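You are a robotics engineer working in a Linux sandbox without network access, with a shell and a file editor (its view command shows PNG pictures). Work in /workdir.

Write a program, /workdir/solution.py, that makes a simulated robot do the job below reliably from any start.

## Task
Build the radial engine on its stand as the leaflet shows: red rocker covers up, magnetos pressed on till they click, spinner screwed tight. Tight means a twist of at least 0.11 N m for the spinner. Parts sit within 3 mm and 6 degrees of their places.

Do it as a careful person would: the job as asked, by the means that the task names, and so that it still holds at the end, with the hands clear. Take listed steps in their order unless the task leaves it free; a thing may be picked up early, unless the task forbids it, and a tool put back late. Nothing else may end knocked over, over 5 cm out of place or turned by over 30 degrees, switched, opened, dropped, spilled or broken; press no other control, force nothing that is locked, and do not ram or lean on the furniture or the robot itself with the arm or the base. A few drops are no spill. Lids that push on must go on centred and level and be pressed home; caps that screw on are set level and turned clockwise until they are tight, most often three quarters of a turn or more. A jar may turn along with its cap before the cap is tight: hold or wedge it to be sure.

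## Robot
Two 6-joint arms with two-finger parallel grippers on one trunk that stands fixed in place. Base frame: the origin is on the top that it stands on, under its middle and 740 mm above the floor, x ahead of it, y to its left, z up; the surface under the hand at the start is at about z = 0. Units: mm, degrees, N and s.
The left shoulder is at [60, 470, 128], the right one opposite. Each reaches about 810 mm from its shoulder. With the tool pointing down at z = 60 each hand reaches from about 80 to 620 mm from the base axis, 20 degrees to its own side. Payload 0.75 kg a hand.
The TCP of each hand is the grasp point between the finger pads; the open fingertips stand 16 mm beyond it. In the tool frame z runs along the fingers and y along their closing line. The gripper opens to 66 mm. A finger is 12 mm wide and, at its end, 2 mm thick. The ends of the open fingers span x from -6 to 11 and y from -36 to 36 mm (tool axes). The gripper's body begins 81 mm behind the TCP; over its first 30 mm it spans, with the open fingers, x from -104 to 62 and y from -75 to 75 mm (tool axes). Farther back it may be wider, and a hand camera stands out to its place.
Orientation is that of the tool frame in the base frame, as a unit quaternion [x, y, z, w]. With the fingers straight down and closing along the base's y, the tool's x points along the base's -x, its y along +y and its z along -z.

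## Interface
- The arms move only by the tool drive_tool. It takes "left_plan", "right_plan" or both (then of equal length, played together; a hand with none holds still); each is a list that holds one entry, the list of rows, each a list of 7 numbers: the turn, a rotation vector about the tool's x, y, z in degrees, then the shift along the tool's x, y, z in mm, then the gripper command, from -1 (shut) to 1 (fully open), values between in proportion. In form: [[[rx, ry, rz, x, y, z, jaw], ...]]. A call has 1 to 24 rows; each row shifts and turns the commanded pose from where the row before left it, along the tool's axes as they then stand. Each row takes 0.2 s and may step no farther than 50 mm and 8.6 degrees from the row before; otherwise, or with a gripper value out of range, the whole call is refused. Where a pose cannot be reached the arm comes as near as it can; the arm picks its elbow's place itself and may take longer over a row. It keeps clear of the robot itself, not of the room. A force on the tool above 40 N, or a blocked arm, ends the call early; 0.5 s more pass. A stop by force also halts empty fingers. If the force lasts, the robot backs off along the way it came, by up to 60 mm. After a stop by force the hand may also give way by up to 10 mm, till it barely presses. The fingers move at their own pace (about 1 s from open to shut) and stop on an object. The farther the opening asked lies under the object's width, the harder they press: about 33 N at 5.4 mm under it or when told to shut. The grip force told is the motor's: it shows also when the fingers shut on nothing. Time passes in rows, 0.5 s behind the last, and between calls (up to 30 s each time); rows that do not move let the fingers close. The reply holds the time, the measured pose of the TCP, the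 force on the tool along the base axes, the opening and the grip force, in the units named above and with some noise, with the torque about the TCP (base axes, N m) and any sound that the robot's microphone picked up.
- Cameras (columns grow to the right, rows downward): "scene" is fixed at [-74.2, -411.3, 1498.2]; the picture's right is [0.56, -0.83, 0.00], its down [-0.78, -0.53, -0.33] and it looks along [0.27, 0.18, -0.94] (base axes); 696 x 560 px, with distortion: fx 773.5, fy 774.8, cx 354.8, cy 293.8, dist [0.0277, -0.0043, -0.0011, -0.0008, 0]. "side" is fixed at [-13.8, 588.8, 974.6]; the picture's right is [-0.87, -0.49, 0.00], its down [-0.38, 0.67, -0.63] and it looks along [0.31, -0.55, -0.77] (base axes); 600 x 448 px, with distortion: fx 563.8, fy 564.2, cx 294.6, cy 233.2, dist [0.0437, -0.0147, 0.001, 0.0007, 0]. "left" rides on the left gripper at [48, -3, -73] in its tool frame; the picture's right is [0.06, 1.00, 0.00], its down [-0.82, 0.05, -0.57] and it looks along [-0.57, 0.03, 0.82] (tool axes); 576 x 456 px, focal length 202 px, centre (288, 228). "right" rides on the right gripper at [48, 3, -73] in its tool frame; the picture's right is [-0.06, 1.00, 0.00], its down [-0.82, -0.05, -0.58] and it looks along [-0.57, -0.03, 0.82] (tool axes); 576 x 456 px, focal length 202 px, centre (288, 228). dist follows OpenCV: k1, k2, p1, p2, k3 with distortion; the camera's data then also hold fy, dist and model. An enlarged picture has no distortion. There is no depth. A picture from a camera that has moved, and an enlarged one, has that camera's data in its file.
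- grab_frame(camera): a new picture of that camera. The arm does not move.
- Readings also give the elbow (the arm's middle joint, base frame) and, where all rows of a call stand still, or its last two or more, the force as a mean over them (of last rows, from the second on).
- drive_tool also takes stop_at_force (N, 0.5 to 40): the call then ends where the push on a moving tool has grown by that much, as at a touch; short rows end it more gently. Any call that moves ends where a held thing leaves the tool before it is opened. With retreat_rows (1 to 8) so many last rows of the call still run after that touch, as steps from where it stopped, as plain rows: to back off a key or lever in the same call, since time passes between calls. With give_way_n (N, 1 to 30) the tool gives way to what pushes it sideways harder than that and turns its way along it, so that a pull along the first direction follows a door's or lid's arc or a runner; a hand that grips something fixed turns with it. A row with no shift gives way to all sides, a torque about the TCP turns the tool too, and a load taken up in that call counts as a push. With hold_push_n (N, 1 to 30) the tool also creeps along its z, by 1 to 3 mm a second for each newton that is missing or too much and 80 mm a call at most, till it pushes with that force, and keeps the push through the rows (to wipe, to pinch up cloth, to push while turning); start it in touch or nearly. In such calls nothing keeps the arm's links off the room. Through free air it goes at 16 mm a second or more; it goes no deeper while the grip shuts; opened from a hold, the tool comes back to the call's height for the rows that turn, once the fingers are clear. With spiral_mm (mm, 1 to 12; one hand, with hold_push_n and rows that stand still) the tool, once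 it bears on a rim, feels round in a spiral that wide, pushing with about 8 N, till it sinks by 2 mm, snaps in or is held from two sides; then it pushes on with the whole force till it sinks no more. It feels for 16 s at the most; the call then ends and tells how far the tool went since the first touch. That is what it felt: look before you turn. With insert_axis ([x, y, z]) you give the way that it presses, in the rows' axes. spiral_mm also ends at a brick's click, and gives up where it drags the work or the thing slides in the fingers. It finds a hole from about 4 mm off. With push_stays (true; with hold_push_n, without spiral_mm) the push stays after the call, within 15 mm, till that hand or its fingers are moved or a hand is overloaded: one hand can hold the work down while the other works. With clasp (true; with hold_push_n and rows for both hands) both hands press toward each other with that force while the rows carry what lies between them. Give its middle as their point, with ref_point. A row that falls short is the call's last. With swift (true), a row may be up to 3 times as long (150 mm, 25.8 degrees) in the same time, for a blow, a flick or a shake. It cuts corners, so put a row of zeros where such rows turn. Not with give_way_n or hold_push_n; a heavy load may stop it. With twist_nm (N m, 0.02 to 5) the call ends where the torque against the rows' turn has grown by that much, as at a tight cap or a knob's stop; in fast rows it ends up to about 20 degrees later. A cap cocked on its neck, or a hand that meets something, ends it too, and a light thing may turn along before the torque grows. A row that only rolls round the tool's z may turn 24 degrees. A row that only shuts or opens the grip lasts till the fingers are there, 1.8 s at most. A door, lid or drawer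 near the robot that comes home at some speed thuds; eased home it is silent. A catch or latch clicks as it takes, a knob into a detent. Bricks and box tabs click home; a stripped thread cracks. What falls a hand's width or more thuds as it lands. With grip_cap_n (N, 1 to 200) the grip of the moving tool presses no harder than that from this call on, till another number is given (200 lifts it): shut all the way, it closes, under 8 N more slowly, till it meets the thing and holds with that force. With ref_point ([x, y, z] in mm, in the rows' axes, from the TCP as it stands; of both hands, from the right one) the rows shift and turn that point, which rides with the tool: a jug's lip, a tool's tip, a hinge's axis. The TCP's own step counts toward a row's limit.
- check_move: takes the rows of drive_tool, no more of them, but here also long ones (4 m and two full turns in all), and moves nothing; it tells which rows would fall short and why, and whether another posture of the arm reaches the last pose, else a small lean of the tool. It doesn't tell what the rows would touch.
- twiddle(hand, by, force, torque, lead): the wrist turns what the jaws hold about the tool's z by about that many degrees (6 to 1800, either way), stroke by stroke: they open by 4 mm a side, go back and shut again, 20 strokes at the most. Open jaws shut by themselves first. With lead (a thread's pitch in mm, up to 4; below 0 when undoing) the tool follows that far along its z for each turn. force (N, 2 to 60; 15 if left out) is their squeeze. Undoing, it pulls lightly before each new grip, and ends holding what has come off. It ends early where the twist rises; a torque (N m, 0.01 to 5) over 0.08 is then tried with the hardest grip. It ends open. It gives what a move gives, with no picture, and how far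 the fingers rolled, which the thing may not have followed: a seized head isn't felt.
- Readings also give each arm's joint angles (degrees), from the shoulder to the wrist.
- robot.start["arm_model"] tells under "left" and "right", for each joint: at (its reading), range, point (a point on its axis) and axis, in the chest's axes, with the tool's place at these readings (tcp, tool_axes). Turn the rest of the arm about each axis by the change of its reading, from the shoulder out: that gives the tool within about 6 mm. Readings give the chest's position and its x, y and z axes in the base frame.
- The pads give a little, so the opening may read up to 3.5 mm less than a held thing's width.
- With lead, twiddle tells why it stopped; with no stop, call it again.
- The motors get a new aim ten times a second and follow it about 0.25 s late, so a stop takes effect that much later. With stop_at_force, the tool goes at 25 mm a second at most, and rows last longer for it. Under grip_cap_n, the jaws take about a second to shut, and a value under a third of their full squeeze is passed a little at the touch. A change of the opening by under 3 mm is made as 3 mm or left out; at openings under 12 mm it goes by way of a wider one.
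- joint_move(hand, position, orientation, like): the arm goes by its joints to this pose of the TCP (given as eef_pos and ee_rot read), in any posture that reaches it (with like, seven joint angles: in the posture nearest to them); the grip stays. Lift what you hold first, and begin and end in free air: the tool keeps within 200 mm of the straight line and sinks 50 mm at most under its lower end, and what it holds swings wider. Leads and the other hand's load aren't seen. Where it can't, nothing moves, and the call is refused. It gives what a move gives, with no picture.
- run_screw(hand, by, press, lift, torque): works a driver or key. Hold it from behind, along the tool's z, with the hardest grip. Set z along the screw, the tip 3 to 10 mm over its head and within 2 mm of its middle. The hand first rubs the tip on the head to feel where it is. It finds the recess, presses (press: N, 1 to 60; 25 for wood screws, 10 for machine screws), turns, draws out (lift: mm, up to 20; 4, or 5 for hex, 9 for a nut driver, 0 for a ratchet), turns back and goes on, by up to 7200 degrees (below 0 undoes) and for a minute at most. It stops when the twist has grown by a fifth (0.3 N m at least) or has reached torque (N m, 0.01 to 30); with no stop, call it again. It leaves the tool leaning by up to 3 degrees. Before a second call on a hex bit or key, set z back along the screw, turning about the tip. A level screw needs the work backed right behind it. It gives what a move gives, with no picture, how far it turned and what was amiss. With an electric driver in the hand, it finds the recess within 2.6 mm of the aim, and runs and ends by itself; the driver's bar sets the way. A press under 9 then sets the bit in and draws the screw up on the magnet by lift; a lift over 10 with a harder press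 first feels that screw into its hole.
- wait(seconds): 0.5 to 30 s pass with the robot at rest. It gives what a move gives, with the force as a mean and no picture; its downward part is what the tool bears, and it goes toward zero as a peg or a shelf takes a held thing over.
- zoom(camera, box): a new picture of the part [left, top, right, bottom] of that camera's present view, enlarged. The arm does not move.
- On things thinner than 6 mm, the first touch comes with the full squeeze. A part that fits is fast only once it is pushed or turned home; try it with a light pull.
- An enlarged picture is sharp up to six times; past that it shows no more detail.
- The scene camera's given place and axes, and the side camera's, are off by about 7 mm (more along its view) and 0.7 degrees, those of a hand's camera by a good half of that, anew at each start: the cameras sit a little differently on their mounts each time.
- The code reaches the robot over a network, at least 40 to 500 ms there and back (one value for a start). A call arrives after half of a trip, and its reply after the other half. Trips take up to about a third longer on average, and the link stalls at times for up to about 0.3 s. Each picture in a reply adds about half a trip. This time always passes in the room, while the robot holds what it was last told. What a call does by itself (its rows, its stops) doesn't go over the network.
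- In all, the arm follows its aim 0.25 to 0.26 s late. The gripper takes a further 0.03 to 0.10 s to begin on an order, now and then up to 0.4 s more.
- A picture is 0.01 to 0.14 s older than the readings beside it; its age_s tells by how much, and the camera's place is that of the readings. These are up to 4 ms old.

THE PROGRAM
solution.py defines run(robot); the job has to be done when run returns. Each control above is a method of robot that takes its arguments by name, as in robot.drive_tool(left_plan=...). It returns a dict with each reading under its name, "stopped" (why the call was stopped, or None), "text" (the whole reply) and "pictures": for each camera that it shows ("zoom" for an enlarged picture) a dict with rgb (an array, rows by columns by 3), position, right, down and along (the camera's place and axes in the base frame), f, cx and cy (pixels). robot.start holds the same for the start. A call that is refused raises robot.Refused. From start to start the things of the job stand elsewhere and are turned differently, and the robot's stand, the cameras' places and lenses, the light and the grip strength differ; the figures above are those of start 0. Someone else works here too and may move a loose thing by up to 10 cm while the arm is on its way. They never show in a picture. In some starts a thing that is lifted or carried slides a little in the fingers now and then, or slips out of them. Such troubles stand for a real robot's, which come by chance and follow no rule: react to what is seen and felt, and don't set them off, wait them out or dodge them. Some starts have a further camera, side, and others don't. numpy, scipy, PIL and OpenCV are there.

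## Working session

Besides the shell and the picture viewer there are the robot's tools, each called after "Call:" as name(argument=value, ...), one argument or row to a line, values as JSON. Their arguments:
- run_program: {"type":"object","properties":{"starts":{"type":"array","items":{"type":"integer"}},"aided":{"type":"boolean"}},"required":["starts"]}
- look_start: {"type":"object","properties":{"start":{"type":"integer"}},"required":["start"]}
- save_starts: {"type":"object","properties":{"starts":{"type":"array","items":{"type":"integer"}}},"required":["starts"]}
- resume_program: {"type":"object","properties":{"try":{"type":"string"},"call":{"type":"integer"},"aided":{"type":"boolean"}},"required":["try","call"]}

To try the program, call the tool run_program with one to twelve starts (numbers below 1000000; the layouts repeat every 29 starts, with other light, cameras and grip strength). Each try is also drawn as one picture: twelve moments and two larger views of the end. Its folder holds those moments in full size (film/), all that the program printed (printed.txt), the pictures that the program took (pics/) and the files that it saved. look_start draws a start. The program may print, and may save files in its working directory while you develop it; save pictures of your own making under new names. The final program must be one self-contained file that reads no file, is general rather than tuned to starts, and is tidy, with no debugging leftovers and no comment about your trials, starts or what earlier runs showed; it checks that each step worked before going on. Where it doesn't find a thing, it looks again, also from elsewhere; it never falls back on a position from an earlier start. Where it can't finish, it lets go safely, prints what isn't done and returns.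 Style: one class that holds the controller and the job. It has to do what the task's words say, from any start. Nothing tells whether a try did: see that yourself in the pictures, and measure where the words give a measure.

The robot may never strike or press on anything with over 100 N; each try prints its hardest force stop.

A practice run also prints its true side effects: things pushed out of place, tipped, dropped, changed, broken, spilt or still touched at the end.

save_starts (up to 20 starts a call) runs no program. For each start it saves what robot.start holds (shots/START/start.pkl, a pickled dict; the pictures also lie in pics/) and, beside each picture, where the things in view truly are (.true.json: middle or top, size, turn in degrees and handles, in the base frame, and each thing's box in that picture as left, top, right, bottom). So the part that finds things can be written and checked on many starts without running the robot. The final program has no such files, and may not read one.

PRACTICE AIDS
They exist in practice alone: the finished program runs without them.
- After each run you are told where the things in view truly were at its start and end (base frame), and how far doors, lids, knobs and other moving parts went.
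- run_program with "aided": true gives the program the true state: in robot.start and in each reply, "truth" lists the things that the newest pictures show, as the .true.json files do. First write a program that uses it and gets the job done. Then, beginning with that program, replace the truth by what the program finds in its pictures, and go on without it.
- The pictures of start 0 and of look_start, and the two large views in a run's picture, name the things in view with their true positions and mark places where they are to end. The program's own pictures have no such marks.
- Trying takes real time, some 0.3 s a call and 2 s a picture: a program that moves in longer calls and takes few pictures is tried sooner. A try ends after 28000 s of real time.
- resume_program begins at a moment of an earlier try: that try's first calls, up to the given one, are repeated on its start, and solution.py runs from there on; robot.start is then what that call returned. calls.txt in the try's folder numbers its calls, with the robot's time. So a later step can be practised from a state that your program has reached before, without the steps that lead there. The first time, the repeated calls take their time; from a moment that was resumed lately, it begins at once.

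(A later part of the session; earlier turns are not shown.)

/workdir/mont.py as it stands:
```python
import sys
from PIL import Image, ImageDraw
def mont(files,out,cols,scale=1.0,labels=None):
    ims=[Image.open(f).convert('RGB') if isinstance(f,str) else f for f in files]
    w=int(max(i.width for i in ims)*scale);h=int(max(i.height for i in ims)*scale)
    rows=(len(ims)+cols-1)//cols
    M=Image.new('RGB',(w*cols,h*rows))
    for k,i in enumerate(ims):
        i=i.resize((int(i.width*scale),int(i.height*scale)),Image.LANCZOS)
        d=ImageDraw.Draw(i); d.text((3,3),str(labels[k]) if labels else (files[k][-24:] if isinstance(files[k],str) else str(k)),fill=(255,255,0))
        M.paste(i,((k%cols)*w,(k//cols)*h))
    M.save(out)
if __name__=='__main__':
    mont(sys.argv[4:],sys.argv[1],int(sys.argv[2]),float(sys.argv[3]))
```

```bash
cd /workdir; cut -c1-200 runs/004_start0/printed.txt | head -75
```

```text
/workdir/runs/004_start0
[0, 0, 0, 0, 0, 0, 1]x1 t 0.8 dp [-0.1 -0.  -0. ] dr [0. 0. 0.] F [0.8, 0.2, 0.6] T [-0.02, 0.07, -0.01] [37.3, -4.0, 0.0, 73.6, -0.1, 111.2, 37.0] None [] 0.4
t: 0.8
left_eef_pos: [395.5, 469.7, 202.8]
left_ee_rot: [0.0, 1.0, 0.002, -0.007]
left_ft_force: [2.3, 0.6, 0.7]
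left_mean force: [1.71, 0.15, 1.67]
left_wrist_torque: [-0.09, 0.27, 0.02]
left_grip_width: 65.9
left_finger_force: 0.0
left_joint angles: [0.1, -3.8, 0.0, 99.2, -0.2, 85.3, 0.1]
left_elbow: [100.2, 470.1, 430.8]
right_eef_pos: [312.2, -278.3, 336.2]
right_ee_rot: [-0.002, 1.0, -0.005, -0.005]
right_ft_force: [0.8, 0.2, 0.6]
right_mean force: [0.46, 0.25, 0.47]
right_wrist_torque: [-0.02, 0.07, -0.01]
right_grip_width: 65.9
right_finger_force: 0.0
right_joint angles: [37.3, -4.0, 0.0, 73.6, -0.1, 111.2, 37.0]
right_elbow: [90.8, -447.2, 431.0]
right joints allow a turn about the tool's z of: [130.0, -210.0]
chest position: [-0.1, 0.0, 128.1]
chest axes: [[1.0, 0.0, 0.0], [0.0, 1.0, 0.0], [0.0, 0.0, 1.0]]
[0, 0, 0, 0, 0, 0, 1]x3 t 1.9 dp [-0.1 -0.  -0. ] dr [0. 0. 0.] F [0.7, 0.0, 0.9] T [0.0, 0.06, -0.01] [37.3, -4.0, 0.0, 73.6, -0.1, 111.2, 37.0] None [] 0.9
[0, 0, 0, 0, 0, 10, 1]x5 t 3.5 dp [-1.92  0.91 51.48] dr [ 0.23  0.34 -0.  ] F [10.2, 7.0, 7.0] T [-0.15, 0.22, 0.03] [37.2, -6.2, 0.0, 86.3, -0.1, 101.1, 36.9] None [] 1.6
[0, 0, 0, 0, 0, 0, 1]x3 t 4.6 dp [-1.93  1.02 52.28] dr [ 0.23  0.34 -0.  ] F [8.7, 6.5, 6.8] T [-0.2, 0.26, 0.02] [37.2, -6.2, 0.0, 86.4, -0.1, 101.0, 36.9] None [] 2.1
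[0, 0, 0, 1.0, 0, 0, 1]x1 t 5.4 dp [-1.42  0.61 51.78] dr [ 0.23  0.23 -0.  ] F [10.7, 7.0, 6.8] T [-0.08, 0.14, 0.03] [37.2, -6.4, 0.0, 86.5, -0.1, 101.0, 36.9] None [] 2.4
[0, 0, 0, 1.0, 0, 0, 1]x1 t 6.2 dp [-0.62  0.42 51.99] dr [ 0.23  0.34 -0.  ] F [10.7, 6.8, 7.2] T [-0.21, 0.27, 0.02] [37.3, -6.5, 0.0, 86.7, -0.1, 101.0, 37.1] None [] 3.0
[0, 0, 0, 1.0, 0, 0, 1]x1 t 6.9 dp [ 0.08  0.62 51.6 ] dr [ 0.11  0.23 -0.  ] F [8.8, 6.4, 6.7] T [-0.1, 0.15, 0.02] [37.4, -6.7, 0.0, 86.8, -0.1, 101.0, 37.2] None [] 3.4
[0, 0, 0, 1.0, 0, 0, 1]x1 t 7.7 dp [ 1.08  0.72 51.71] dr [ 0.23  0.23 -0.  ] F [8.4, 5.6, 6.3] T [-0.19, 0.28, 0.03] [37.5, -6.7, 0.0, 86.9, -0.1, 101.0, 37.3] None [] 3.7
[0, 0, 0, 1.0, 0, 0, 1]x1 t 8.4 dp [ 2.58  1.23 51.92] dr [ 0.23  0.23 -0.  ] F [9.1, 6.2, 6.8] T [-0.17, 0.23, 0.01] [37.8, -6.9, 0.0, 87.1, -0.1, 100.9, 37.6] None [] 4.1
[0, 0, 0, 1.0, 0, 0, 1]x1 t 9.2 dp [ 2.68  1.23 51.92] dr [ 0.23  0.23 -0.  ] F [8.9, 6.2, 7.0] T [-0.18, 0.18, -0.01] [37.8, -6.9, 0.0, 87.1, -0.1, 100.9, 37.6] None [] 4.5
[0, 0, 0, 1.0, 0, 0, 1]x1 t 9.9 dp [ 3.67  1.24 52.23] dr [0.23 0.23 0.11] F [8.9, 6.3, 7.5] T [-0.19, 0.24, 0.02] [37.9, -7.1, 0.0, 87.4, -0.1, 100.9, 37.7] None [] 4.8
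[0, 0, 0, 1.0, 0, 0, 1]x1 t 10.7 dp [ 4.87  1.14 52.44] dr [0.23 0.23 0.11] F [8.9, 7.0, 5.8] T [-0.2, 0.23, -0.01] [38.0, -7.3, 0.0, 87.6, -0.1, 100.9, 37.8] None [] 5.2
[0, 0, 0, -1.0, 0, 0, 1]x1 t 11.4 dp [ 4.87  1.14 52.44] dr [0.23 0.23 0.11] F [8.6, 7.1, 6.9] T [-0.15, 0.24, 0.02] [38.0, -7.3, 0.0, 87.6, -0.1, 100.9, 37.8] None [] 5.8
[0, 0, 0, -1.0, 0, 0, 1]x1 t 12.2 dp [ 4.87  1.24 52.44] dr [0.23 0.23 0.11] F [4.8, 3.0, 1.4] T [0.02, 0.03, 0.01] [38.0, -7.3, 0.0, 87.6, -0.1, 100.8, 37.8] None [] 6.3
[0, 0, 0, -1.0, 0, 0, 1]x1 t 12.9 dp [ 4.08  0.24 52.44] dr [0.23 0.23 0.11] F [1.1, 0.8, -0.7] T [-0.02, 0.04, -0.03] [37.8, -7.3, 0.0, 87.6, -0.1, 100.8, 37.6] None [] 6.6
[0, 0, 0, -1.0, 0, 0, 1]x1 t 13.7 dp [ 4.08  0.24 52.34] dr [0.23 0.23 0.11] F [0.9, 0.5, -1.0] T [0.01, -0.02, -0.02] [37.8, -7.3, 0.0, 87.6, -0.1, 100.8, 37.6] None [] 6.9
[0, 0, 0, -1.0, 0, 0, 1]x1 t 14.4 dp [ 3.48 -0.66 52.25] dr [ 0.23  0.23 -0.  ] F [0.0, -0.2, -0.6] T [-0.14, 0.21, -0.02] [37.6, -7.3, 0.0, 87.6, -0.1, 100.8, 37.3] None [] 7.2
[0, 0, 0, -1.0, 0, 0, 1]x1 t 15.2 dp [ 3.38 -0.76 52.15] dr [ 0.11  0.23 -0.  ] F [-3.0, -2.2, -5.1] T [0.06, -0.07, -0.01] [37.5, -7.3, 0.0, 87.6, -0.1, 100.8, 37.3] None [] 7.5
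[0, 0, 0, -1.0, 0, 0, 1]x1 t 15.9 dp [ 2.99 -0.87 51.54] dr [ 0.11  0.11 -0.  ] F [-6.2, -3.2, -5.2] T [0.02, -0.01, -0.02] [37.5, -7.3, 0.0, 87.5, -0.1, 100.8, 37.2] None [] 7.9
[0, 0, 0, -1.0, 0, 0, 1]x1 t 16.7 dp [ 2.19 -1.08 51.24] dr [0. 0. 0.] F [-7.6, -5.8, -6.4] T [0.01, 0.0, -0.06] [37.4, -7.2, 0.0, 87.3, -0.1, 100.8, 37.2] None [] 8.4
[0, 0, 0, 0, 1.0, 0, 1]x1 t 17.4 dp [ 1.89 -0.78 51.53] dr [ 0.11  0.11 -0.  ] F [-6.8, -5.8, -7.5] T [-0.03, 0.11, 0.03] [37.4, -7.1, 0.0, 87.2, -0.1, 100.8, 37.2] None [] 8.7
[0, 0, 0, 0, 1.0, 0, 1]x1 t 18.2 dp [ 1.1  -0.29 50.42] dr [ 0.   -0.11  0.  ] F [-7.4, -5.5, -7.5] T [0.07, -0.07, -0.01] [37.4, -7.1, 0.0, 87.0, -0.1, 100.9, 37.2] None [] 9.0
[0, 0, 0, 0, 1.0, 0, 1]x1 t 19.0 dp [ 0.49  0.11 50.81] dr [0. 0. 0.] F [-7.3, -5.6, -6.6] T [0.03, -0.03, 0.0] [37.4, -6.9, 0.0, 86.9, -0.1, 100.9, 37.2] None [] 9.3
[0, 0, 0, 0, 1.0, 0, 1]x1 t 19.7 dp [ 0.58  1.51 51.1 ] dr [0. 0. 0.] F [-7.0, -5.2, -7.8] T [-0.01, -0.01, 0.0] [37.6, -6.7, 0.0, 86.8, -0.1, 100.9, 37.4] None [] 9.7
[0, 0, 0, 0, 1.0, 0, 1]x1 t 20.5 dp [ 0.28  3.11 50.38] dr [ 0.   -0.11  0.  ] F [-6.6, -5.8, -7.8] T [0.12, -0.18, 0.05] [37.8, -6.6, 0.0, 86.5, -0.1, 100.9, 37.6] None [] 10.0
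[0, 0, 0, 0, 1.0, 0, 1]x1 t 21.2 dp [ 1.08  4.31 50.07] dr [-0.11 -0.11  0.11] F [-7.2, -6.8, -8.7] T [0.2, -0.22, 0.05] [38.0, -6.5, 0.0, 86.4, -0.1, 100.9, 37.8] None [] 10.3
[0, 0, 0, 0, 1.0, 0, 1]x1 t 22.0 dp [ 0.07  5.11 50.65] dr [-0.    0.    0.11] F [-7.4, -6.5, -6.7] T [0.1, -0.14, 0.03] [38.0, -6.3, 0.0, 86.2, -0.1, 100.9, 37.8] None [] 10.8
[0, 0, 0, 0, 1.0, 0, 1]x1 t 22.7 dp [ 0.77  6.41 50.45] dr [ 0.   -0.11  0.  ] F [-7.2, -6.1, -8.0] T [0.13, -0.18, 0.02] [38.3, -6.2, 0.0, 86.1, -0.1, 100.9, 38.1] None [] 11.2
[0, 0, 0, 0, -1.0, 0, 1]x1 t 23.5 dp [ 0.77  6.51 50.35] dr [ 0.   -0.11  0.  ] F [-6.0, -5.4, -5.3] T [0.05, -0.03, 0.0] [38.3, -6.2, 0.0, 86.1, -0.1, 100.9, 38.1] None [] 11.5
[0, 0, 0, 0, -1.0, 0, 1]x1 t 24.2 dp [ 0.67  6.51 50.35] dr [ 0.   -0.11  0.  ] F [-5.6, -3.6, -6.7] T [0.2, -0.24, -0.03] [38.3, -6.2, 0.0, 86.0, -0.1, 100.9, 38.1] None [] 11.8
[0, 0, 0, 0, -1.0, 0, 1]x1 t 25.1 dp [-0.02  5.7  50.25] dr [ 0.   -0.11  0.  ] F [-1.5, -0.9, -3.4] T [0.16, -0.24, -0.06] [38.1, -6.2, 0.0, 86.0, -0.1, 101.0, 37.9] None [] 12.2
[0, 0, 0, 0, -1.0, 0, 1]x1 t 25.8 dp [-0.72  4.7  50.35] dr [-0.   -0.11  0.12] F [0.7, 1.4, 0.8] T [0.01, 0.0, -0.01] [37.9, -6.2, 0.0, 86.0, -0.1, 101.0, 37.7] None [] 12.6
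[0, 0, 0, 0, -1.0, 0, 1]x1 t 26.6 dp [-0.72  4.6  50.35] dr [ 0.   -0.11  0.  ] F [3.9, 3.1, 2.7] T [-0.01, -0.01, -0.04] [37.9, -6.2, 0.0, 86.0, -0.1, 101.0, 37.7] None [] 12.9
[0, 0, 0, 0, -1.0, 0, 1]x1 t 27.3 dp [-1.22  3.9  50.25] dr [ 0.   -0.11  0.  ] F [3.4, 3.7, 2.9] T [-0.01, 0.01, -0.01] [37.7, -6.2, 0.0, 86.0, -0.1, 101.0, 37.5] None [] 13.5
[0, 0, 0, 0, -1.0, 0, 1]x1 t 28.1 dp [-1.92  2.8  50.56] dr [0. 0. 0.] F [6.0, 5.3, 6.0] T [-0.03, 0.04, -0.02] [37.5, -6.2, 0.0, 86.1, -0.1, 100.9, 37.3] None [] 13.9
[0, 0, 0, 0, -1.0, 0, 1]x1 t 28.8 dp [-1.33  2.51 51.87] dr [ 0.11  0.23 -0.  ] F [9.1, 7.2, 6.2] T [-0.11, 0.1, -0.02] [37.5, -6.2, 0.0, 86.4, -0.1, 100.9, 37.3] None [] 14.3
[0, 0, 0, 0, 0, 1.0, 1]x1 t 29.6 dp [-1.23  2.42 51.97] dr [ 0.11  0.23 -0.  ] F [7.9, 6.0, 6.5] T [-0.18, 0.22, -0.04] [37.5, -6.2, 0.0, 86.4, -0.1, 100.9, 37.2] None [] 14.7
[0, 0, 0, 0, 0, 1.0, 1]x1 t 30.3 dp [-1.14  2.13 53.17] dr [ 0.23  0.23 -0.  ] F [8.2, 8.1, 6.5] T [-0.16, 0.26, -0.02] [37.5, -6.2, 0.0, 86.7, -0.1, 100.8, 37.2] None [] 15.1
[0, 0, 0, 0, 0, 1.0, 1]x1 t 31.1 dp [-1.56  2.34 54.67] dr [ 0.23  0.34 -0.  ] F [9.3, 7.7, 7.5] T [-0.16, 0.21, 0.0] [37.5, -6.3, 0.0, 87.0, -0.1, 100.5, 37.2] None [] 15.5
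[0, 0, 0, 0, 0, 1.0, 1]x1 t 31.9 dp [-1.76  2.44 54.66] dr [ 0.23  0.23 -0.  ] F [6.4, 5.7, 5.6] T [-0.18, 0.25, 0.0] [37.5, -6.3, 0.0, 87.0, -0.1, 100.4, 37.2] None [] 15.9
[0, 0, 0, 0, 0, 1.0, 1]x1 t 32.6 dp [-1.57  2.26 56.07] dr [ 0.23  0.23 -0.  ] F [9.0, 7.8, 7.2] T [-0.16, 0.26, -0.02] [37.5, -6.3, 0.0, 87.3, -0.1, 100.2, 37.2] None [] 16.5
[0, 0, 0, 0, 0, 1.0, 1]x1 t 33.4 dp [-1.79  2.27 57.77] dr [ 0.23  0.34 -0.  ] F [8.5, 7.7, 7.1] T [-0.17, 0.2, 0.03] [37.5, -6.3, 0.0, 87.6, -0.1, 99.9, 37.2] None [] 16.9
[0, 0, 0, 0, 0, 1.0, 1]x1 t 34.1 dp [-1.7   2.49 59.36] dr [ 0.23  0.34 -0.  ] F [8.0, 7.2, 6.1] T [-0.18, 0.22, -0.01] [37.5, -6.3, 0.0, 87.9, -0.1, 99.6, 37.2] None [] 17.2
[0, 0, 0, 0, 0, 1.0, 1]x1 t 34.9 dp [-1.51  2.3  60.17] dr [ 0.23  0.34 -0.  ] F [8.6, 8.1, 6.8] T [-0.2, 0.23, 0.01] [37.4, -6.4, 0.0, 88.1, -0.1, 99.4, 37.2] None [] 17.6
[0, 0, 0, 0, 0, -1.0, 1]x1 t 35.6 dp [-1.41  2.3  60.27] dr [ 0.23  0.34 -0.  ] F [5.6, 4.7, 1.2] T [0.05, -0.1, 0.01] [37.4, -6.4, 0.0, 88.2, -0.1, 99.4, 37.2] None [] 18.0
[0, 0, 0, 0, 0, -1.0, 1]x1 t 36.4 dp [-1.21  2.   60.17] dr [0.34 0.34 0.  ] F [4.4, 3.3, -2.5] T [0.2, -0.27, 0.02] [37.4, -6.4, 0.0, 88.2, -0.1, 99.5, 37.2] None [] 18.4
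[0, 0, 0, 0, 0, -1.0, 1]x1 t 37.1 dp [-1.21  2.   60.07] dr [ 0.23  0.34 -0.  ] F [3.3, 2.3, -2.1] T [0.25, -0.26, 0.01] [37.4, -6.4, 0.0, 88.2, -0.1, 99.5, 37.2] None [] 18.8
[0, 0, 0, 0, 0, -1.0, 1]x1 t 37.9 dp [-0.6   1.5  59.88] dr [ 0.46  0.46 -0.  ] F [1.5, 2.7, -4.8] T [0.2, -0.21, 0.0] [37.4, -6.4, 0.0, 88.2, -0.1, 99.7, 37.2] None [] 19.3
[0, 0, 0, 0, 0, -1.0, 1]x1 t 38.6 dp [-0.6   1.19 59.29] dr [ 0.46  0.46 -0.  ] F [0.2, -0.1, -6.4] T [0.21, -0.25, -0.01] [37.4, -6.4, 0.0, 88.1, -0.1, 100.0, 37.2] None [] 19.7
[0, 0, 0, 0, 0, -1.0, 1]x1 t 39.4 dp [-0.59  1.18 58.19] dr [ 0.46  0.46 -0.  ] F [-1.8, -1.7, -6.3] T [0.19, -0.28, 0.01] [37.4, -6.5, 0.0, 87.8, -0.1, 100.1, 37.1] None [] 20.1
[0, 0, 0, 0, 0, -1.0, 1]x1 t 40.1 dp [-0.27  0.87 56.79] dr [ 0.46  0.46 -0.  ] F [-1.7, -1.0, -7.4] T [0.2, -0.25, -0.01] [37.4, -6.5, 0.0, 87.6, -0.1, 100.4, 37.1] None [] 20.5
[0, 0, 0, 0, 0, -1.0, 1]x1 t 40.9 dp [-0.35  0.55 55.2 ] dr [ 0.34  0.46 -0.  ] F [-1.6, -2.5, -6.6] T [0.21, -0.25, 0.0] [37.4, -6.5, 0.0, 87.3, -0.1, 100.6, 37.1] None [] 20.8
```

```bash
cd /workdir; python3 mont.py v/a.png 3 1 $(for i in 1 2 3 4 5 6; do echo shots/$i/pics/000_right.png; done); python3 - <<'E'
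import cv2,numpy as np,pickle
for s in range(29):
    st=pickle.load(open(f'shots/{s}/start.pkl','rb'))
    o=[]
    for c in ('right','left','scene','side'):
        g=cv2.cvtColor(st['pictures'][c]['rgb'],cv2.COLOR_RGB2GRAY).astype(np.float32)
        a=cv2.GaussianBlur(g,(0,0),0.7);b=cv2.GaussianBlur(g,(0,0),2)
        ga=np.hypot(cv2.Sobel(a,5,1,0),cv2.Sobel(a,5,0,1));gb=np.hypot(cv2.Sobel(b,5,1,0),cv2.Sobel(b,5,0,1))
        m=gb>np.percentile(gb,97)
        n=np.median(np.abs(g-cv2.blur(g,(3,3))))
        o.append('%s sh %.2f n %.2f br %3.0f'%(c,np.percentile(ga[m],90)/np.percentile(gb[m],90),n,np.percentile(g,80)))
    print(s,' | '.join(o))
E
```

```text
0 right sh 1.80 n 0.56 br 132 | left sh 2.28 n 1.00 br 135 | scene sh 2.23 n 0.78 br 154 | side sh 2.15 n 1.22 br 150
1 right sh 2.11 n 1.33 br 113 | left sh 1.82 n 0.89 br 115 | scene sh 1.88 n 0.89 br 135 | side sh 2.17 n 1.56 br 159
2 right sh 2.27 n 1.33 br  84 | left sh 1.93 n 1.22 br 132 | scene sh 2.06 n 0.67 br 120 | side sh 1.96 n 0.56 br 141
3 right sh 2.03 n 1.00 br 117 | left sh 2.05 n 0.78 br 122 | scene sh 1.98 n 0.89 br 120 | side sh 2.09 n 0.78 br 122
4 right sh 2.15 n 1.22 br 119 | left sh 1.84 n 1.33 br 149 | scene sh 2.11 n 1.00 br 143 | side sh 2.13 n 1.44 br 155
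5 right sh 1.69 n 0.56 br 130 | left sh 2.03 n 1.44 br 134 | scene sh 2.17 n 0.89 br 133 | side sh 2.16 n 0.67 br 142
6 right sh 2.36 n 0.67 br 125 | left sh 2.09 n 1.00 br 148 | scene sh 1.88 n 0.56 br 119 | side sh 2.00 n 1.33 br 121
7 right sh 2.00 n 0.67 br 127 | left sh 2.22 n 0.89 br 135 | scene sh 2.04 n 0.89 br 117 | side sh 2.02 n 1.11 br 149
8 right sh 1.74 n 1.00 br 116 | left sh 1.82 n 1.33 br 135 | scene sh 2.11 n 0.56 br 111 | side sh 2.17 n 0.78 br 117
9 right sh 1.97 n 0.78 br 112 | left sh 2.05 n 0.67 br 135 | scene sh 2.01 n 0.56 br 122 | side sh 2.08 n 1.00 br 136
10 right sh 2.07 n 1.00 br 142 | left sh 2.22 n 1.44 br 146 | scene sh 2.31 n 1.00 br 150 | side sh 2.14 n 0.56 br 160
11 right sh 2.26 n 0.67 br 133 | left sh 1.77 n 1.22 br 140 | scene sh 2.12 n 0.56 br 137 | side sh 2.06 n 0.56 br 142
12 right sh 2.47 n 1.00 br 135 | left sh 1.95 n 0.56 br 133 | scene sh 1.98 n 0.78 br 129 | side sh 1.89 n 0.56 br 150
13 right sh 2.31 n 1.11 br 133 | left sh 1.74 n 0.67 br 147 | scene sh 2.15 n 1.11 br 125 | side sh 2.17 n 0.78 br 142
14 right sh 2.21 n 1.44 br 105 | left sh 1.91 n 0.78 br 159 | scene sh 2.11 n 0.67 br 128 | side sh 2.11 n 0.89 br 144
15 right sh 1.95 n 0.89 br 119 | left sh 2.31 n 0.89 br 143 | scene sh 1.91 n 0.44 br 114 | side sh 2.12 n 0.78 br 126
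16 right sh 1.82 n 1.11 br 140 | left sh 2.14 n 1.00 br 129 | scene sh 2.12 n 0.56 br 137 | side sh 2.13 n 0.78 br 152
17 right sh 1.84 n 1.22 br 124 | left sh 1.91 n 1.00 br 126 | scene sh 2.22 n 0.56 br 154 | side sh 1.94 n 1.22 br 159
18 right sh 2.12 n 0.67 br 125 | left sh 1.99 n 0.67 br 137 | scene sh 1.97 n 0.56 br 129 | side sh 1.96 n 0.56 br 123
19 right sh 1.77 n 0.67 br 114 | left sh 2.26 n 0.78 br 117 | scene sh 2.01 n 1.44 br 130 | side sh 2.16 n 0.67 br 126
20 right sh 2.10 n 1.11 br 167 | left sh 2.02 n 1.00 br 135 | scene sh 2.04 n 0.67 br 151 | side sh 2.13 n 0.67 br 169
21 right sh 2.12 n 0.67 br 120 | left sh 1.91 n 0.56 br 121 | scene sh 2.23 n 1.33 br 122 | side sh 1.96 n 0.89 br 118
22 right sh 1.73 n 0.56 br 117 | left sh 2.18 n 1.22 br 142 | scene sh 2.03 n 0.78 br 129 | side sh 2.05 n 1.44 br 145
23 right sh 2.37 n 1.44 br 135 | left sh 1.88 n 0.67 br 129 | scene sh 2.24 n 0.89 br 131 | side sh 2.09 n 1.56 br 124
24 right sh 2.19 n 0.67 br 127 | left sh 2.23 n 0.56 br 131 | scene sh 2.05 n 1.33 br 148 | side sh 1.94 n 1.22 br 126
25 right sh 2.11 n 0.89 br 122 | left sh 1.95 n 0.78 br 120 | scene sh 2.25 n 1.11 br 130 | side sh 2.06 n 1.11 br 125
26 right sh 2.51 n 1.56 br 129 | left sh 1.96 n 0.89 br 157 | scene sh 2.10 n 0.67 br 144 | side sh 1.98 n 0.67 br 162
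27 right sh 2.10 n 0.67 br 126 | left sh 2.17 n 0.78 br 111 | scene sh 1.97 n 1.00 br 119 | side sh 1.97 n 0.56 br 120
28 right sh 2.04 n 0.44 br 122 | left sh 1.94 n 0.89 br 113 | scene sh 1.95 n 0.78 br 135 | side sh 2.12 n 1.22 br 134
```

View /workdir/v/a.png

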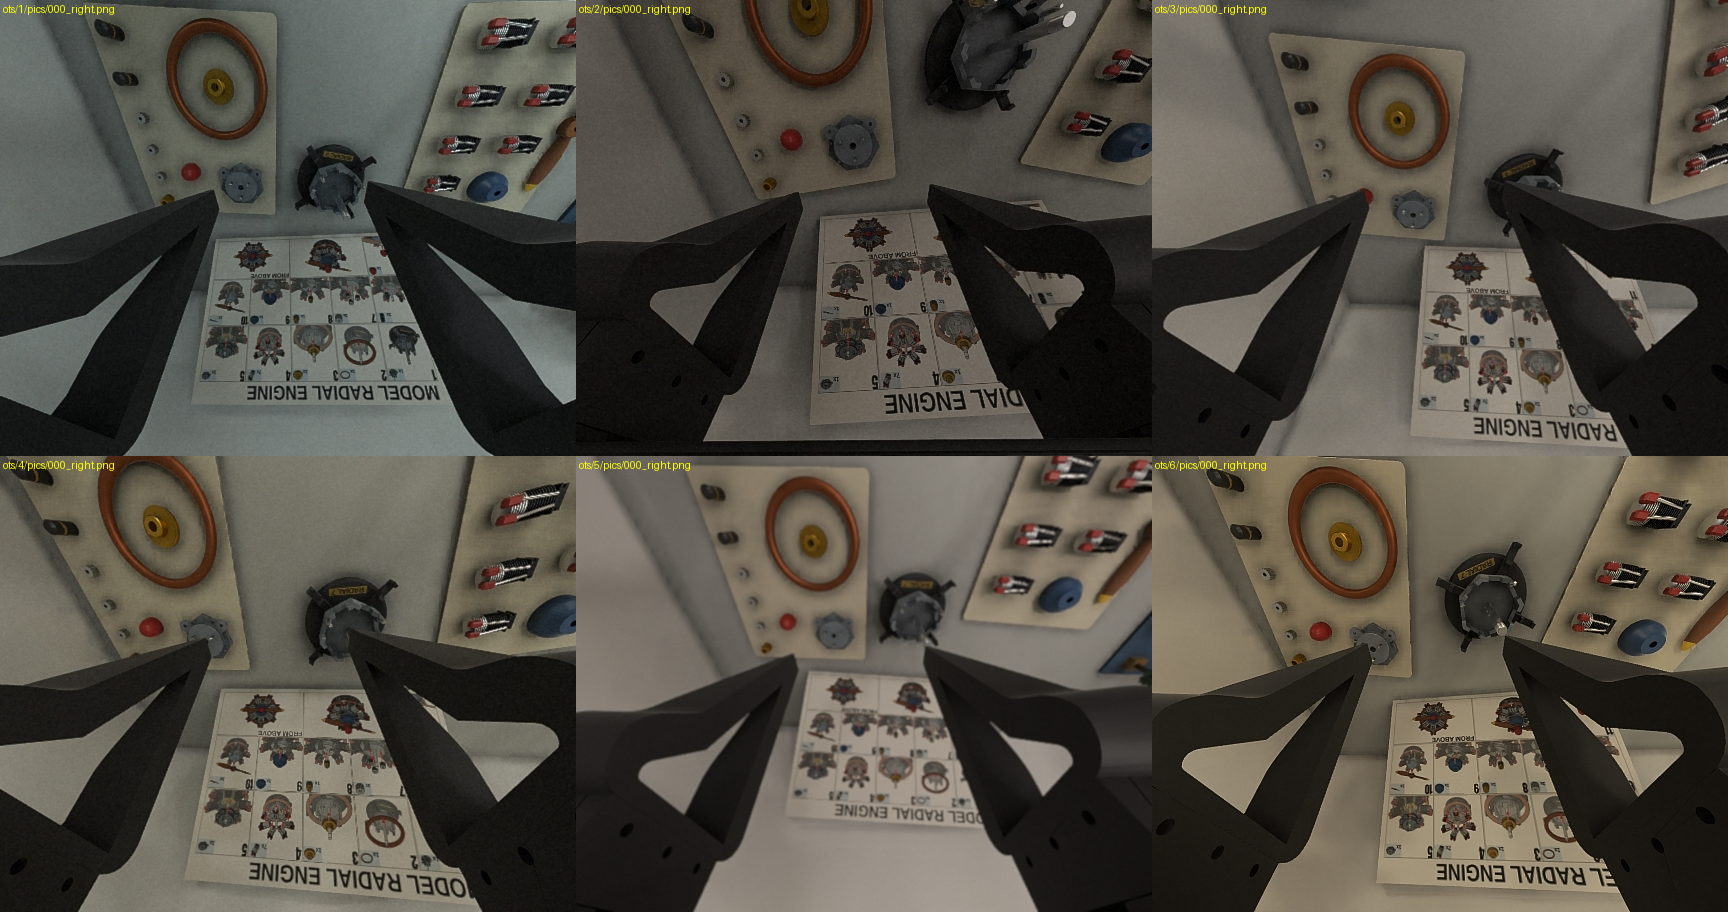

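```bash
cd /workdir; python3 - <<'E'
import numpy as np,pickle
from scipy.spatial.transform import Rotation as Rot
np.set_printoptions(precision=3,suppress=True,linewidth=200)
for s in range(0,29,3):
    st=pickle.load(open(f'shots/{s}/start.pkl','rb'))
    for h in ('right','left'):
        p=np.array(st[h+'_eef_pos']);R=Rot.from_quat(st[h+'_ee_rot']).as_matrix()
        c=st['pictures'][h]
        print(s,h,R.T@(np.array(c['position'])-p),R.T@c['right'],R.T@c['along'],c['f'],c['cx'],c['cy'])
print(st['pictures']['scene'].keys())
E
```

```text
0 right [ 47.115   1.863 -72.154] [-0.062  0.998 -0.   ] [-0.574 -0.036  0.818] 202.3 288.0 228.0
0 left [ 48.219  -2.254 -72.437] [0.058 0.998 0.001] [-0.574  0.033  0.818] 202.3 288.0 228.0
3 right [ 46.823   2.756 -72.653] [-0.06   0.998  0.002] [-0.572 -0.036  0.819] 202.3 288.0 228.0
3 left [ 48.257  -3.13  -72.173] [0.06  0.998 0.   ] [-0.573  0.034  0.819] 202.3 288.0 228.0
6 right [ 48.067   3.954 -72.742] [-0.06   0.998  0.002] [-0.573 -0.036  0.819] 202.3 288.0 228.0
6 left [ 47.109  -3.012 -72.573] [0.061 0.998 0.001] [-0.573  0.034  0.819] 202.3 288.0 228.0
9 right [ 48.82    2.072 -72.239] [-0.06   0.998 -0.   ] [-0.573 -0.034  0.819] 202.3 288.0 228.0
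9 left [ 47.661  -2.373 -72.059] [0.06  0.998 0.001] [-0.572  0.034  0.819] 202.3 288.0 228.0
12 right [ 47.918   1.755 -72.336] [-0.062  0.998  0.002] [-0.574 -0.037  0.818] 202.3 288.0 228.0
12 left [ 48.099  -2.274 -71.759] [0.06  0.998 0.001] [-0.574  0.034  0.818] 202.3 288.0 228.0
15 right [ 47.119   3.609 -72.462] [-0.06   0.998  0.001] [-0.574 -0.035  0.818] 202.3 288.0 228.0
15 left [ 47.253  -3.159 -72.473] [0.061 0.998 0.   ] [-0.573  0.035  0.819] 202.3 288.0 228.0
18 right [ 46.961   3.357 -72.678] [-0.061  0.998 -0.002] [-0.575 -0.034  0.817] 202.3 288.0 228.0
18 left [ 48.2    -3.475 -72.075] [ 0.061  0.998 -0.002] [-0.575  0.037  0.817] 202.3 288.0 228.0
21 right [ 48.663   3.306 -72.235] [-0.061  0.998  0.   ] [-0.573 -0.035  0.819] 202.3 288.0 228.0
21 left [ 47.458  -2.827 -72.075] [0.06  0.998 0.001] [-0.575  0.034  0.818] 202.3 288.0 228.0
24 right [ 48.522   2.968 -72.651] [-0.059  0.998 -0.   ] [-0.574 -0.034  0.818] 202.3 288.0 228.0
24 left [ 47.249  -2.458 -72.377] [0.061 0.998 0.   ] [-0.575  0.035  0.817] 202.3 288.0 228.0
27 right [ 48.754   3.759 -72.143] [-0.06   0.998 -0.   ] [-0.573 -0.034  0.819] 202.3 288.0 228.0
27 left [ 46.805  -2.964 -72.282] [ 0.061  0.998 -0.002] [-0.573  0.037  0.819] 202.3 288.0 228.0
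dict_keys(['position', 'right', 'down', 'along', 'f', 'cx', 'cy', 'fy', 'dist', 'model', 'age_s', 'rgb'])
```

```bash
cd /workdir; cat > dev.py <<'E'
import numpy as np, time, os, pickle
from scipy.spatial.transform import Rotation as Rot
np.set_printoptions(precision=2,suppress=True,linewidth=200)
def rz(a): return Rot.from_euler('z',a,degrees=True).as_matrix()
def ry(a): return Rot.from_euler('y',a,degrees=True).as_matrix()
def rx(a): return Rot.from_euler('x',a,degrees=True).as_matrix()
DOWN=np.diag([-1.,1,-1])
def ori(yaw,tilt=0): return rz(yaw)@ry(-tilt)@DOWN
class Dev:
    def __init__(s,robot):
        s.r=robot; s.last=robot.start; s.log=[]
        s.cmd={h:s.pose(h) for h in('left','right')}; s.jaw={h:s.last[h+'_grip_width']/33-1 for h in s.cmd}
        s.jaw={h:min(1,max(-1,j)) for h,j in s.jaw.items()}
        s.n=0
    def pose(s,h='right'):
        return np.array(s.last[h+'_eef_pos']),Rot.from_quat(s.last[h+'_ee_rot']).as_matrix()
    def go(s,p,R=None,h='right',step=30,rstep=8,jaw=None,**k):
        p0,R0=s.cmd[h]; p=np.array(p,float)
        if R is None: R=R0
        if jaw is not None: s.jaw[h]=jaw
        w=Rot.from_matrix(R0.T@R).as_rotvec(degrees=True)
        n=int(max(1,np.ceil(np.linalg.norm(p-p0)/step),np.ceil(np.linalg.norm(w)/rstep)))
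        rows=[];Rc=R0
        for i in range(n):
            rows.append(list(w/n)+list(Rc.T@(p-p0)/n)+[s.jaw[h]])
            Rc=Rc@Rot.from_rotvec(w/n,degrees=True).as_matrix()
        for i in range(0,n,24):
            s.last=s.r.drive_tool(**{h+'_plan':[[list(map(float,r)) for r in rows[i:i+24]]]},**k)
            if s.last['stopped']: print('STOP',s.last['stopped']); s.cmd[h]=s.pose(h); return False
        s.cmd[h]=(p,R); return True
    def shot(s,cam,box=None,tag=''):
        r=s.r.grab_frame(camera=cam) if box is None else s.r.zoom(camera=cam,box=[int(b) for b in box])
        pic=list(r['pictures'].values())[0]
        s.log.append(dict(cam=cam,box=box,tag=tag,pic=pic,read={k:v for k,v in s.last.items() if k not in('pictures','text','truth')},truth=r.get('truth'),cmd=dict(s.cmd)))
        return pic
    def save(s): pickle.dump(s.log,open('log.pkl','wb'))
def proj(pic,P):
    d=np.array(P,float)-pic['position']; z=d@pic['along']
    return np.array([pic['cx']+pic['f']*(d@pic['right'])/z,pic['cy']+pic['f']*(d@pic['down'])/z])
def boxat(pic,P,rad):
    u=proj(pic,P); z=np.linalg.norm(np.array(P)-pic['position']); H,W=pic['rgb'].shape[:2]
    hh=min(H/2,max(H/12,pic['f']*rad/z)); hw=hh*W/H
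    x=np.clip(u[0],hw,W-hw); y=np.clip(u[1],hh,H-hh)
    return [x-hw,y-hh,x+hw,y+hh]
E
cat > solution.py <<'E'
import sys; sys.path.insert(0,'/workdir')
from dev import *
def run(robot):
    d=Dev(robot)
    T={}
    for t in robot.start['truth']: T.setdefault(t['name'],[]).append(t)
    d.go([330,330,300],ori(0),h='left')
    S=np.array(T['engine stand'][0]['centre']);S[2]=70
    def view(P,yaw,back,z,rad,tilt=0,tag=''):
        R=ori(yaw,tilt); p=np.array([P[0],P[1],z])-rz(yaw)@[back,0,0]
        d.go(p,R); print(tag,p,d.pose()[0],d.last['right_joint angles'])
        pic=d.shot('right',None,tag)
        d.shot('right',boxat(pic,P,rad),tag)
    d.go([S[0]-50,S[1],260],ori(0))
    for yaw in (0,50,100,150,50,-50,-100):
        view(S,yaw,20,190,70,tag='stand')
    view(S,0,0,190,70,tag='stand')
    view(S,0,100,190,70,tag='stand')
    view(S,10,110,100,70,tag='stand')
    view(S,10,130,50,70,tag='stand')
    d.go(d.cmd['right'][0]+[0,0,170])
    C=np.array(T['front crankcase'][0]['centre'])
    view(C,0,10,200,50,tag='cc')
    view(C,0,10,90,50,tag='cc')
    view(C,0,50,70,50,tag='cc')
    view(C,60,40,70,50,tag='cc')
    view(C,-60,40,90,50,tag='cc')
    for n,r in (('cam drum',30),('sun gear',20),('planet gear',20)):
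        C=np.array(T[n][0]['centre'])
        view(C,0,0,90,r,tag=n)
        view(C,0,30,60,r,tag=n)
    d.go(d.cmd['right'][0]+[0,0,170])
    C=min((np.array(t['centre']) for t in T['engine cylinder']),key=lambda c:c[0]+c[1])
    view(C,0,10,230,40,tag='cyl')
    for yaw in (0,45,90,135):
        view(C,yaw,10,80,40,tag='cyl')
        view(C,yaw,50,65,40,tag='cyl')
    d.save()
E
```

```text
(no output)
```

Call:
run_program(
  starts=[12],
  aided=true,
)

```text
start 12: the program ran to its end; ended at 83 s after 97 calls; force stops 0; side effects: none; picture: runs/005_start12/film.png
truly, at the start (base frame, mm): engine stand middle [403.0, -199.0, 75.0], turned -111.0 degrees; exhaust ring middle [247.0, -406.0, 15.0], turned -90.0 degrees; cam drum middle [247.0, -406.0, 20.0], turned -90.0 degrees; engine cylinder middle [201.0, -42.0, 24.0], turned -70.0 degrees; engine cylinder middle [169.0, 46.0, 24.0], turned -70.0 degrees; engine cylinder middle [263.0, -20.0, 24.0], turned -70.0 degrees; engine cylinder middle [231.0, 68.0, 24.0], turned -70.0 degrees; engine cylinder middle [325.0, 2.0, 24.0], turned -70.0 degrees; engine cylinder middle [294.0, 91.0, 24.0], turned -70.0 degrees; engine cylinder middle [387.0, 24.0, 24.0], turned -70.0 degrees; front crankcase middle [396.0, -383.0, 23.0], turned -90.0 degrees; planet gear middle [294.0, -533.0, 14.0], turned -90.0 degrees; planet gear middle [342.0, -533.0, 14.0], turned -90.0 degrees; planet gear middle [390.0, -533.0, 14.0], turned -90.0 degrees; sun gear middle [438.0, -532.0, 19.0], turned -90.0 degrees; nose case middle [367.0, 118.0, 24.0], turned -70.0 degrees
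truly, at the end (base frame, mm): engine stand middle [403.0, -199.0, 75.0], turned -111.0 degrees; exhaust ring middle [247.0, -406.0, 15.0], turned -90.0 degrees; cam drum middle [247.0, -406.0, 20.0], turned -90.0 degrees; engine cylinder middle [224.0, -22.0, 24.0], turned -71.0 degrees; engine cylinder middle [169.0, 46.0, 24.0], turned -70.0 degrees; engine cylinder middle [263.0, -20.0, 24.0], turned -70.0 degrees; engine cylinder middle [231.0, 68.0, 24.0], turned -70.0 degrees; engine cylinder middle [325.0, 2.0, 24.0], turned -70.0 degrees; engine cylinder middle [294.0, 91.0, 24.0], turned -70.0 degrees; engine cylinder middle [387.0, 24.0, 24.0], turned -70.0 degrees; front crankcase middle [396.0, -383.0, 23.0], turned -90.0 degrees; planet gear middle [294.0, -533.0, 14.0], turned -90.0 degrees; planet gear middle [342.0, -533.0, 14.0], turned -90.0 degrees; planet gear middle [390.0, -533.0, 14.0], turned -90.0 degrees; sun gear middle [438.0, -532.0, 19.0], turned -90.0 degrees; nose case middle [367.0, 118.0, 24.0], turned -70.0 degrees
 0.0, 74.3, -0.1, 88.8, -114.0]
stand [ 390.14 -214.32  190.  ] [ 393.  -214.1  184.2] [37.5, 12.7, 0.0, 81.8, 0.0, 86.4, -12.7]
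stand [ 390.14 -183.68  190.  ] [ 390.9 -185.1  190.6] [40.7, 15.4, 0.0, 76.7, 0.0, 88.0, 90.5]
stand [ 406.47 -179.3   190.  ] [ 405.4 -179.8  190.3] [40.0, 18.5, 0.0, 72.3, 0.0, 89.4, 139.6]
stand [ 403. -199.  190.] [ 404.5 -196.9  183.4] [38.4, 17.0, 0.0, 75.7, 0.0, 88.6, 38.8]
stand [ 303. -199.  190.] [ 304.7 -197.1  186.2] [48.1, 2.4, 0.0, 95.1, 0.0, 83.4, 48.1]
stand [ 294.67 -218.1   100.  ] [ 295.4 -216.8  104.6] [47.2, 2.0, 0.0, 111.8, -0.3, 65.8, 37.7]
stand [ 274.97 -221.57   50.  ] [ 277.9 -222.    54.4] [48.9, 4.1, 0.0, 120.1, -0.3, 55.5, 39.3]
cc [ 386. -383.  200.] [ 382.9 -382.   199.6] [15.1, -4.1, 0.0, 100.2, 0.2, 84.4, 15.4]
cc [ 386. -383.   90.] [ 386.5 -381.4   94.6] [15.1, 1.6, 0.0, 114.4, 0.2, 63.7, 15.3]
cc [ 346. -383.   70.] [ 346.3 -382.4   68.5] [16.9, -2.0, 0.0, 124.6, 0.2, 58.1, 17.0]
cc [ 376.   -417.64   70.  ] [ 373.7 -415.6   70. ] [9.8, 0.7, 0.0, 121.0, 0.2, 58.4, -50.1]
cc [ 376.   -348.36   90.  ] [ 374.7 -348.3   89.3] [21.1, 2.1, 0.0, 115.0, 0.1, 63.0, 81.1]
cam drum [ 247. -406.   90.] [ 249.7 -404.    89.3] [19.0, -23.9, 0.0, 141.1, 0.2, 62.5, 19.0]
cam drum [ 217. -406.   60.] [ 219.5 -405.9   60.3] [21.7, -26.4, 0.0, 149.3, 0.3, 57.1, 21.6]
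sun gear [ 438. -532.   90.] [ 437.2 -529.9   87.3] [-9.3, 10.0, 0.0, 104.9, 0.6, 65.4, -9.5]
sun gear [ 408. -532.   60.] [ 409.2 -530.2   55.3] [-10.1, 8.8, 0.0, 113.6, 0.6, 58.8, -10.4]
planet gear [ 294. -533.   90.] [ 297.1 -531.    88.1] [-14.9, -14.4, 0.0, 133.4, 0.7, 61.2, -15.3]
planet gear [ 264. -533.   60.] [ 265.3 -530.    58.7] [-16.9, -16.6, 0.0, 142.1, 0.8, 55.0, -17.3]
cyl [191. -42. 230.] [191.4 -43.6 227.3] [73.0, 17.8, 0.0, 66.1, -0.3, 96.3, 72.8]
cyl [191. -42.  80.] [192.1 -40.7  81.9] [73.1, 21.9, 0.0, 88.1, -0.3, 69.9, 72.9]
cyl [151. -42.  65.] [153.9 -41.8  61.3] [77.8, 21.8, 0.0, 92.5, -0.4, 66.3, 77.9]
cyl [193.93 -49.07  80.  ] [195.7 -52.2  69.3] [72.2, 21.9, 0.0, 90.7, -0.5, 68.8, 27.8]
cyl [165.64 -77.36  65.  ] [168.8 -77.5  56.8] [74.7, 17.4, 0.0, 100.4, -0.5, 63.6, 30.1]
cyl [201. -52.  80.] [201.4 -53.5  77.9] [71.4, 20.7, 0.0, 90.9, -0.5, 68.6, -18.0]
cyl [201. -92.  65.] [202.3 -91.8  57.8] [69.6, 16.7, 0.0, 101.3, -0.5, 63.1, -19.7]
cyl [208.07 -49.07  80.  ] [211.1 -51.   77.6] [70.4, 21.8, 0.0, 89.1, -0.7, 69.5, -63.8]
cyl [236.36 -77.36  65.  ] [239.1 -77.7  56.5] [65.8, 21.4, 0.0, 94.1, -0.7, 65.7, -68.7]
```

```bash
cd /workdir; cat > showlog.py <<'E'
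import pickle,sys
from PIL import Image
from mont import mont
L=pickle.load(open(sys.argv[1]+'/log.pkl','rb'))
idx=eval(sys.argv[2])
mont([Image.fromarray(L[i]['pic']['rgb']) for i in idx],'v/a.png',int(sys.argv[3]),float(sys.argv[4]) if len(sys.argv)>4 else 1,[f"{i} {L[i]['tag']}" for i in idx])
E
python3 showlog.py runs/005_start12 "[0,1,5,7,11,15,17,19,21]" 3
```

```text
(no output)
```

View /workdir/v/a.png

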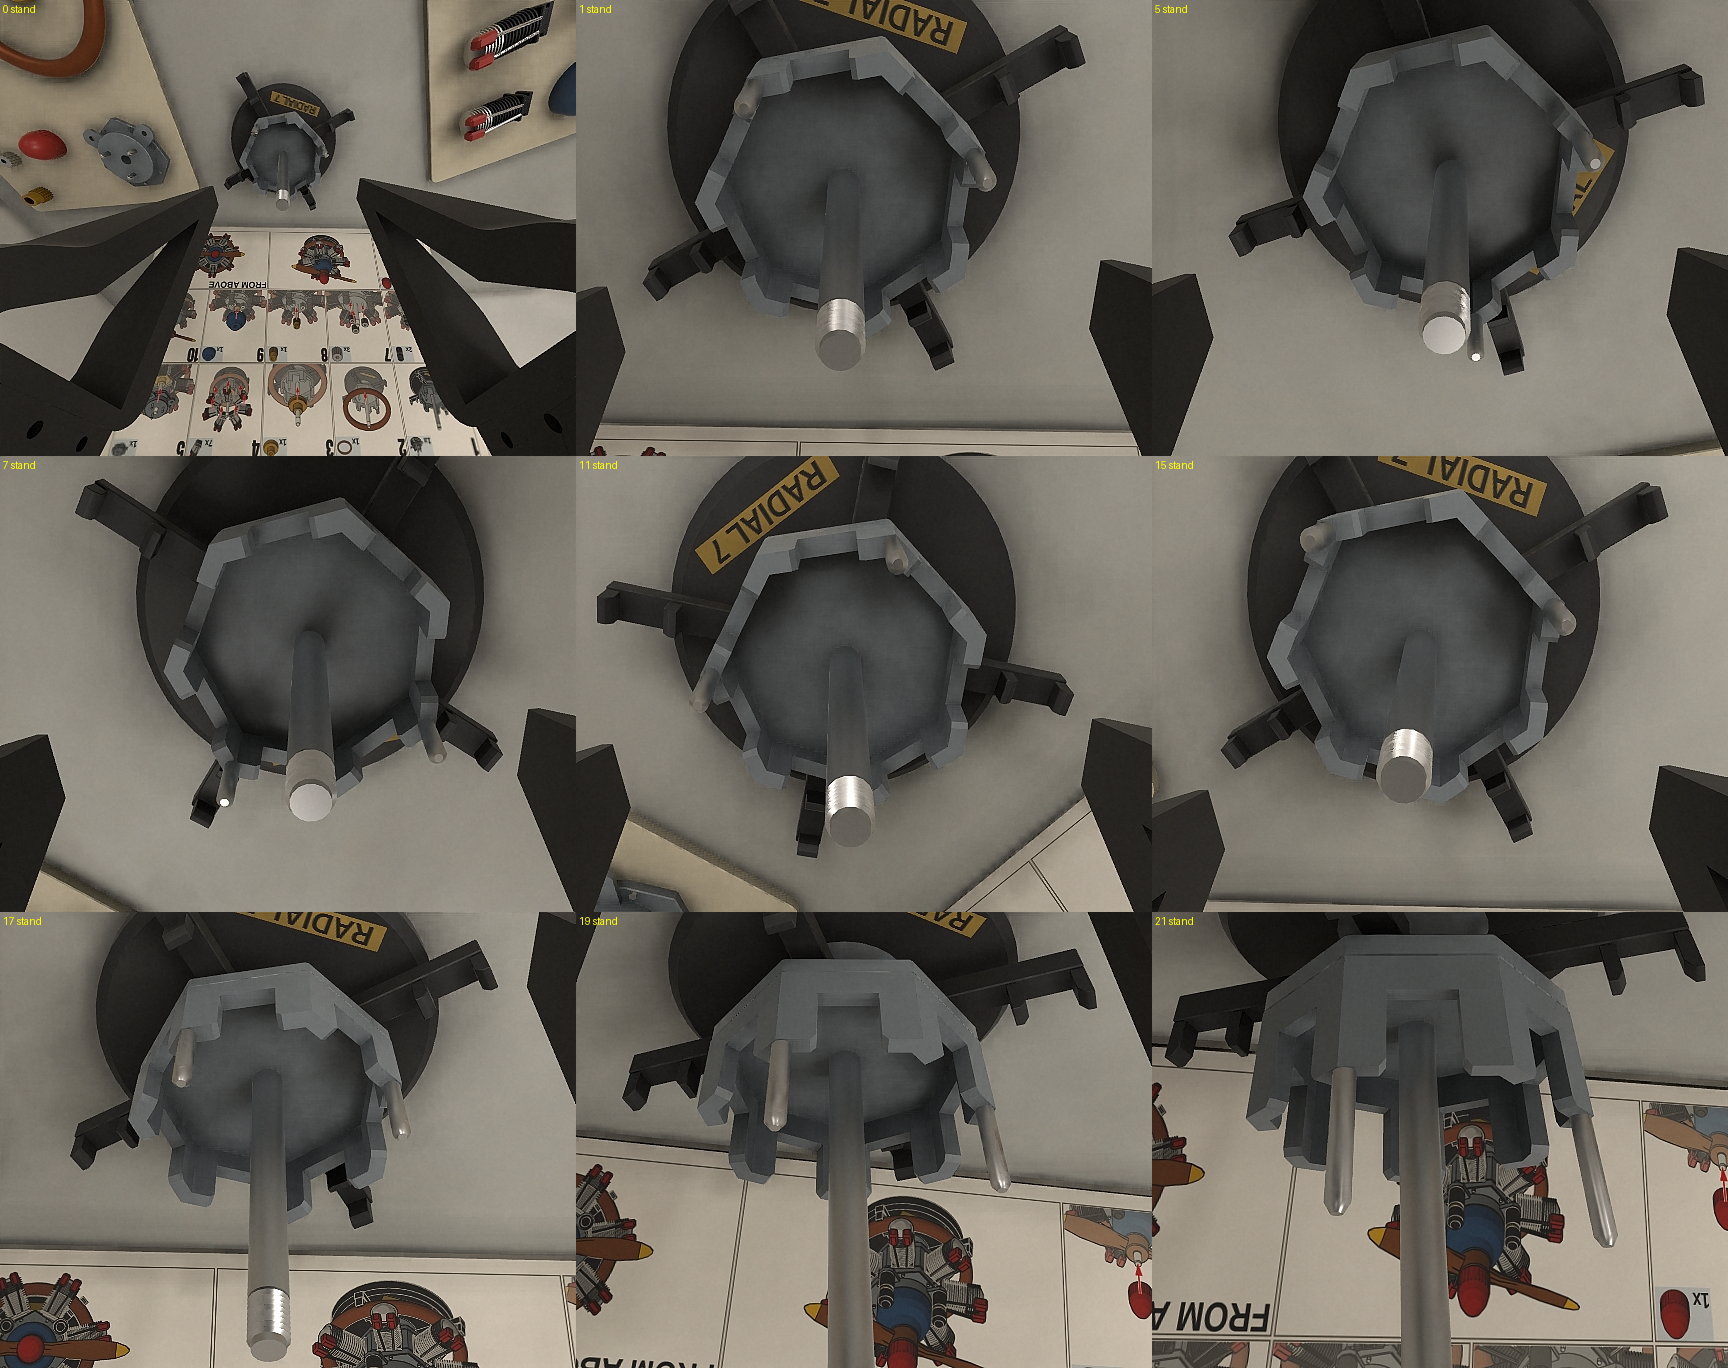

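```bash
cd /workdir; python3 showlog.py runs/005_start12 "[25,27,29,33,35,37,39,41,43]" 3; cp v/a.png v/b.png;  python3 showlog.py runs/005_start12 "[47,49,51,53,55,57,59,61,60]" 3
```

```text
(no output)
```

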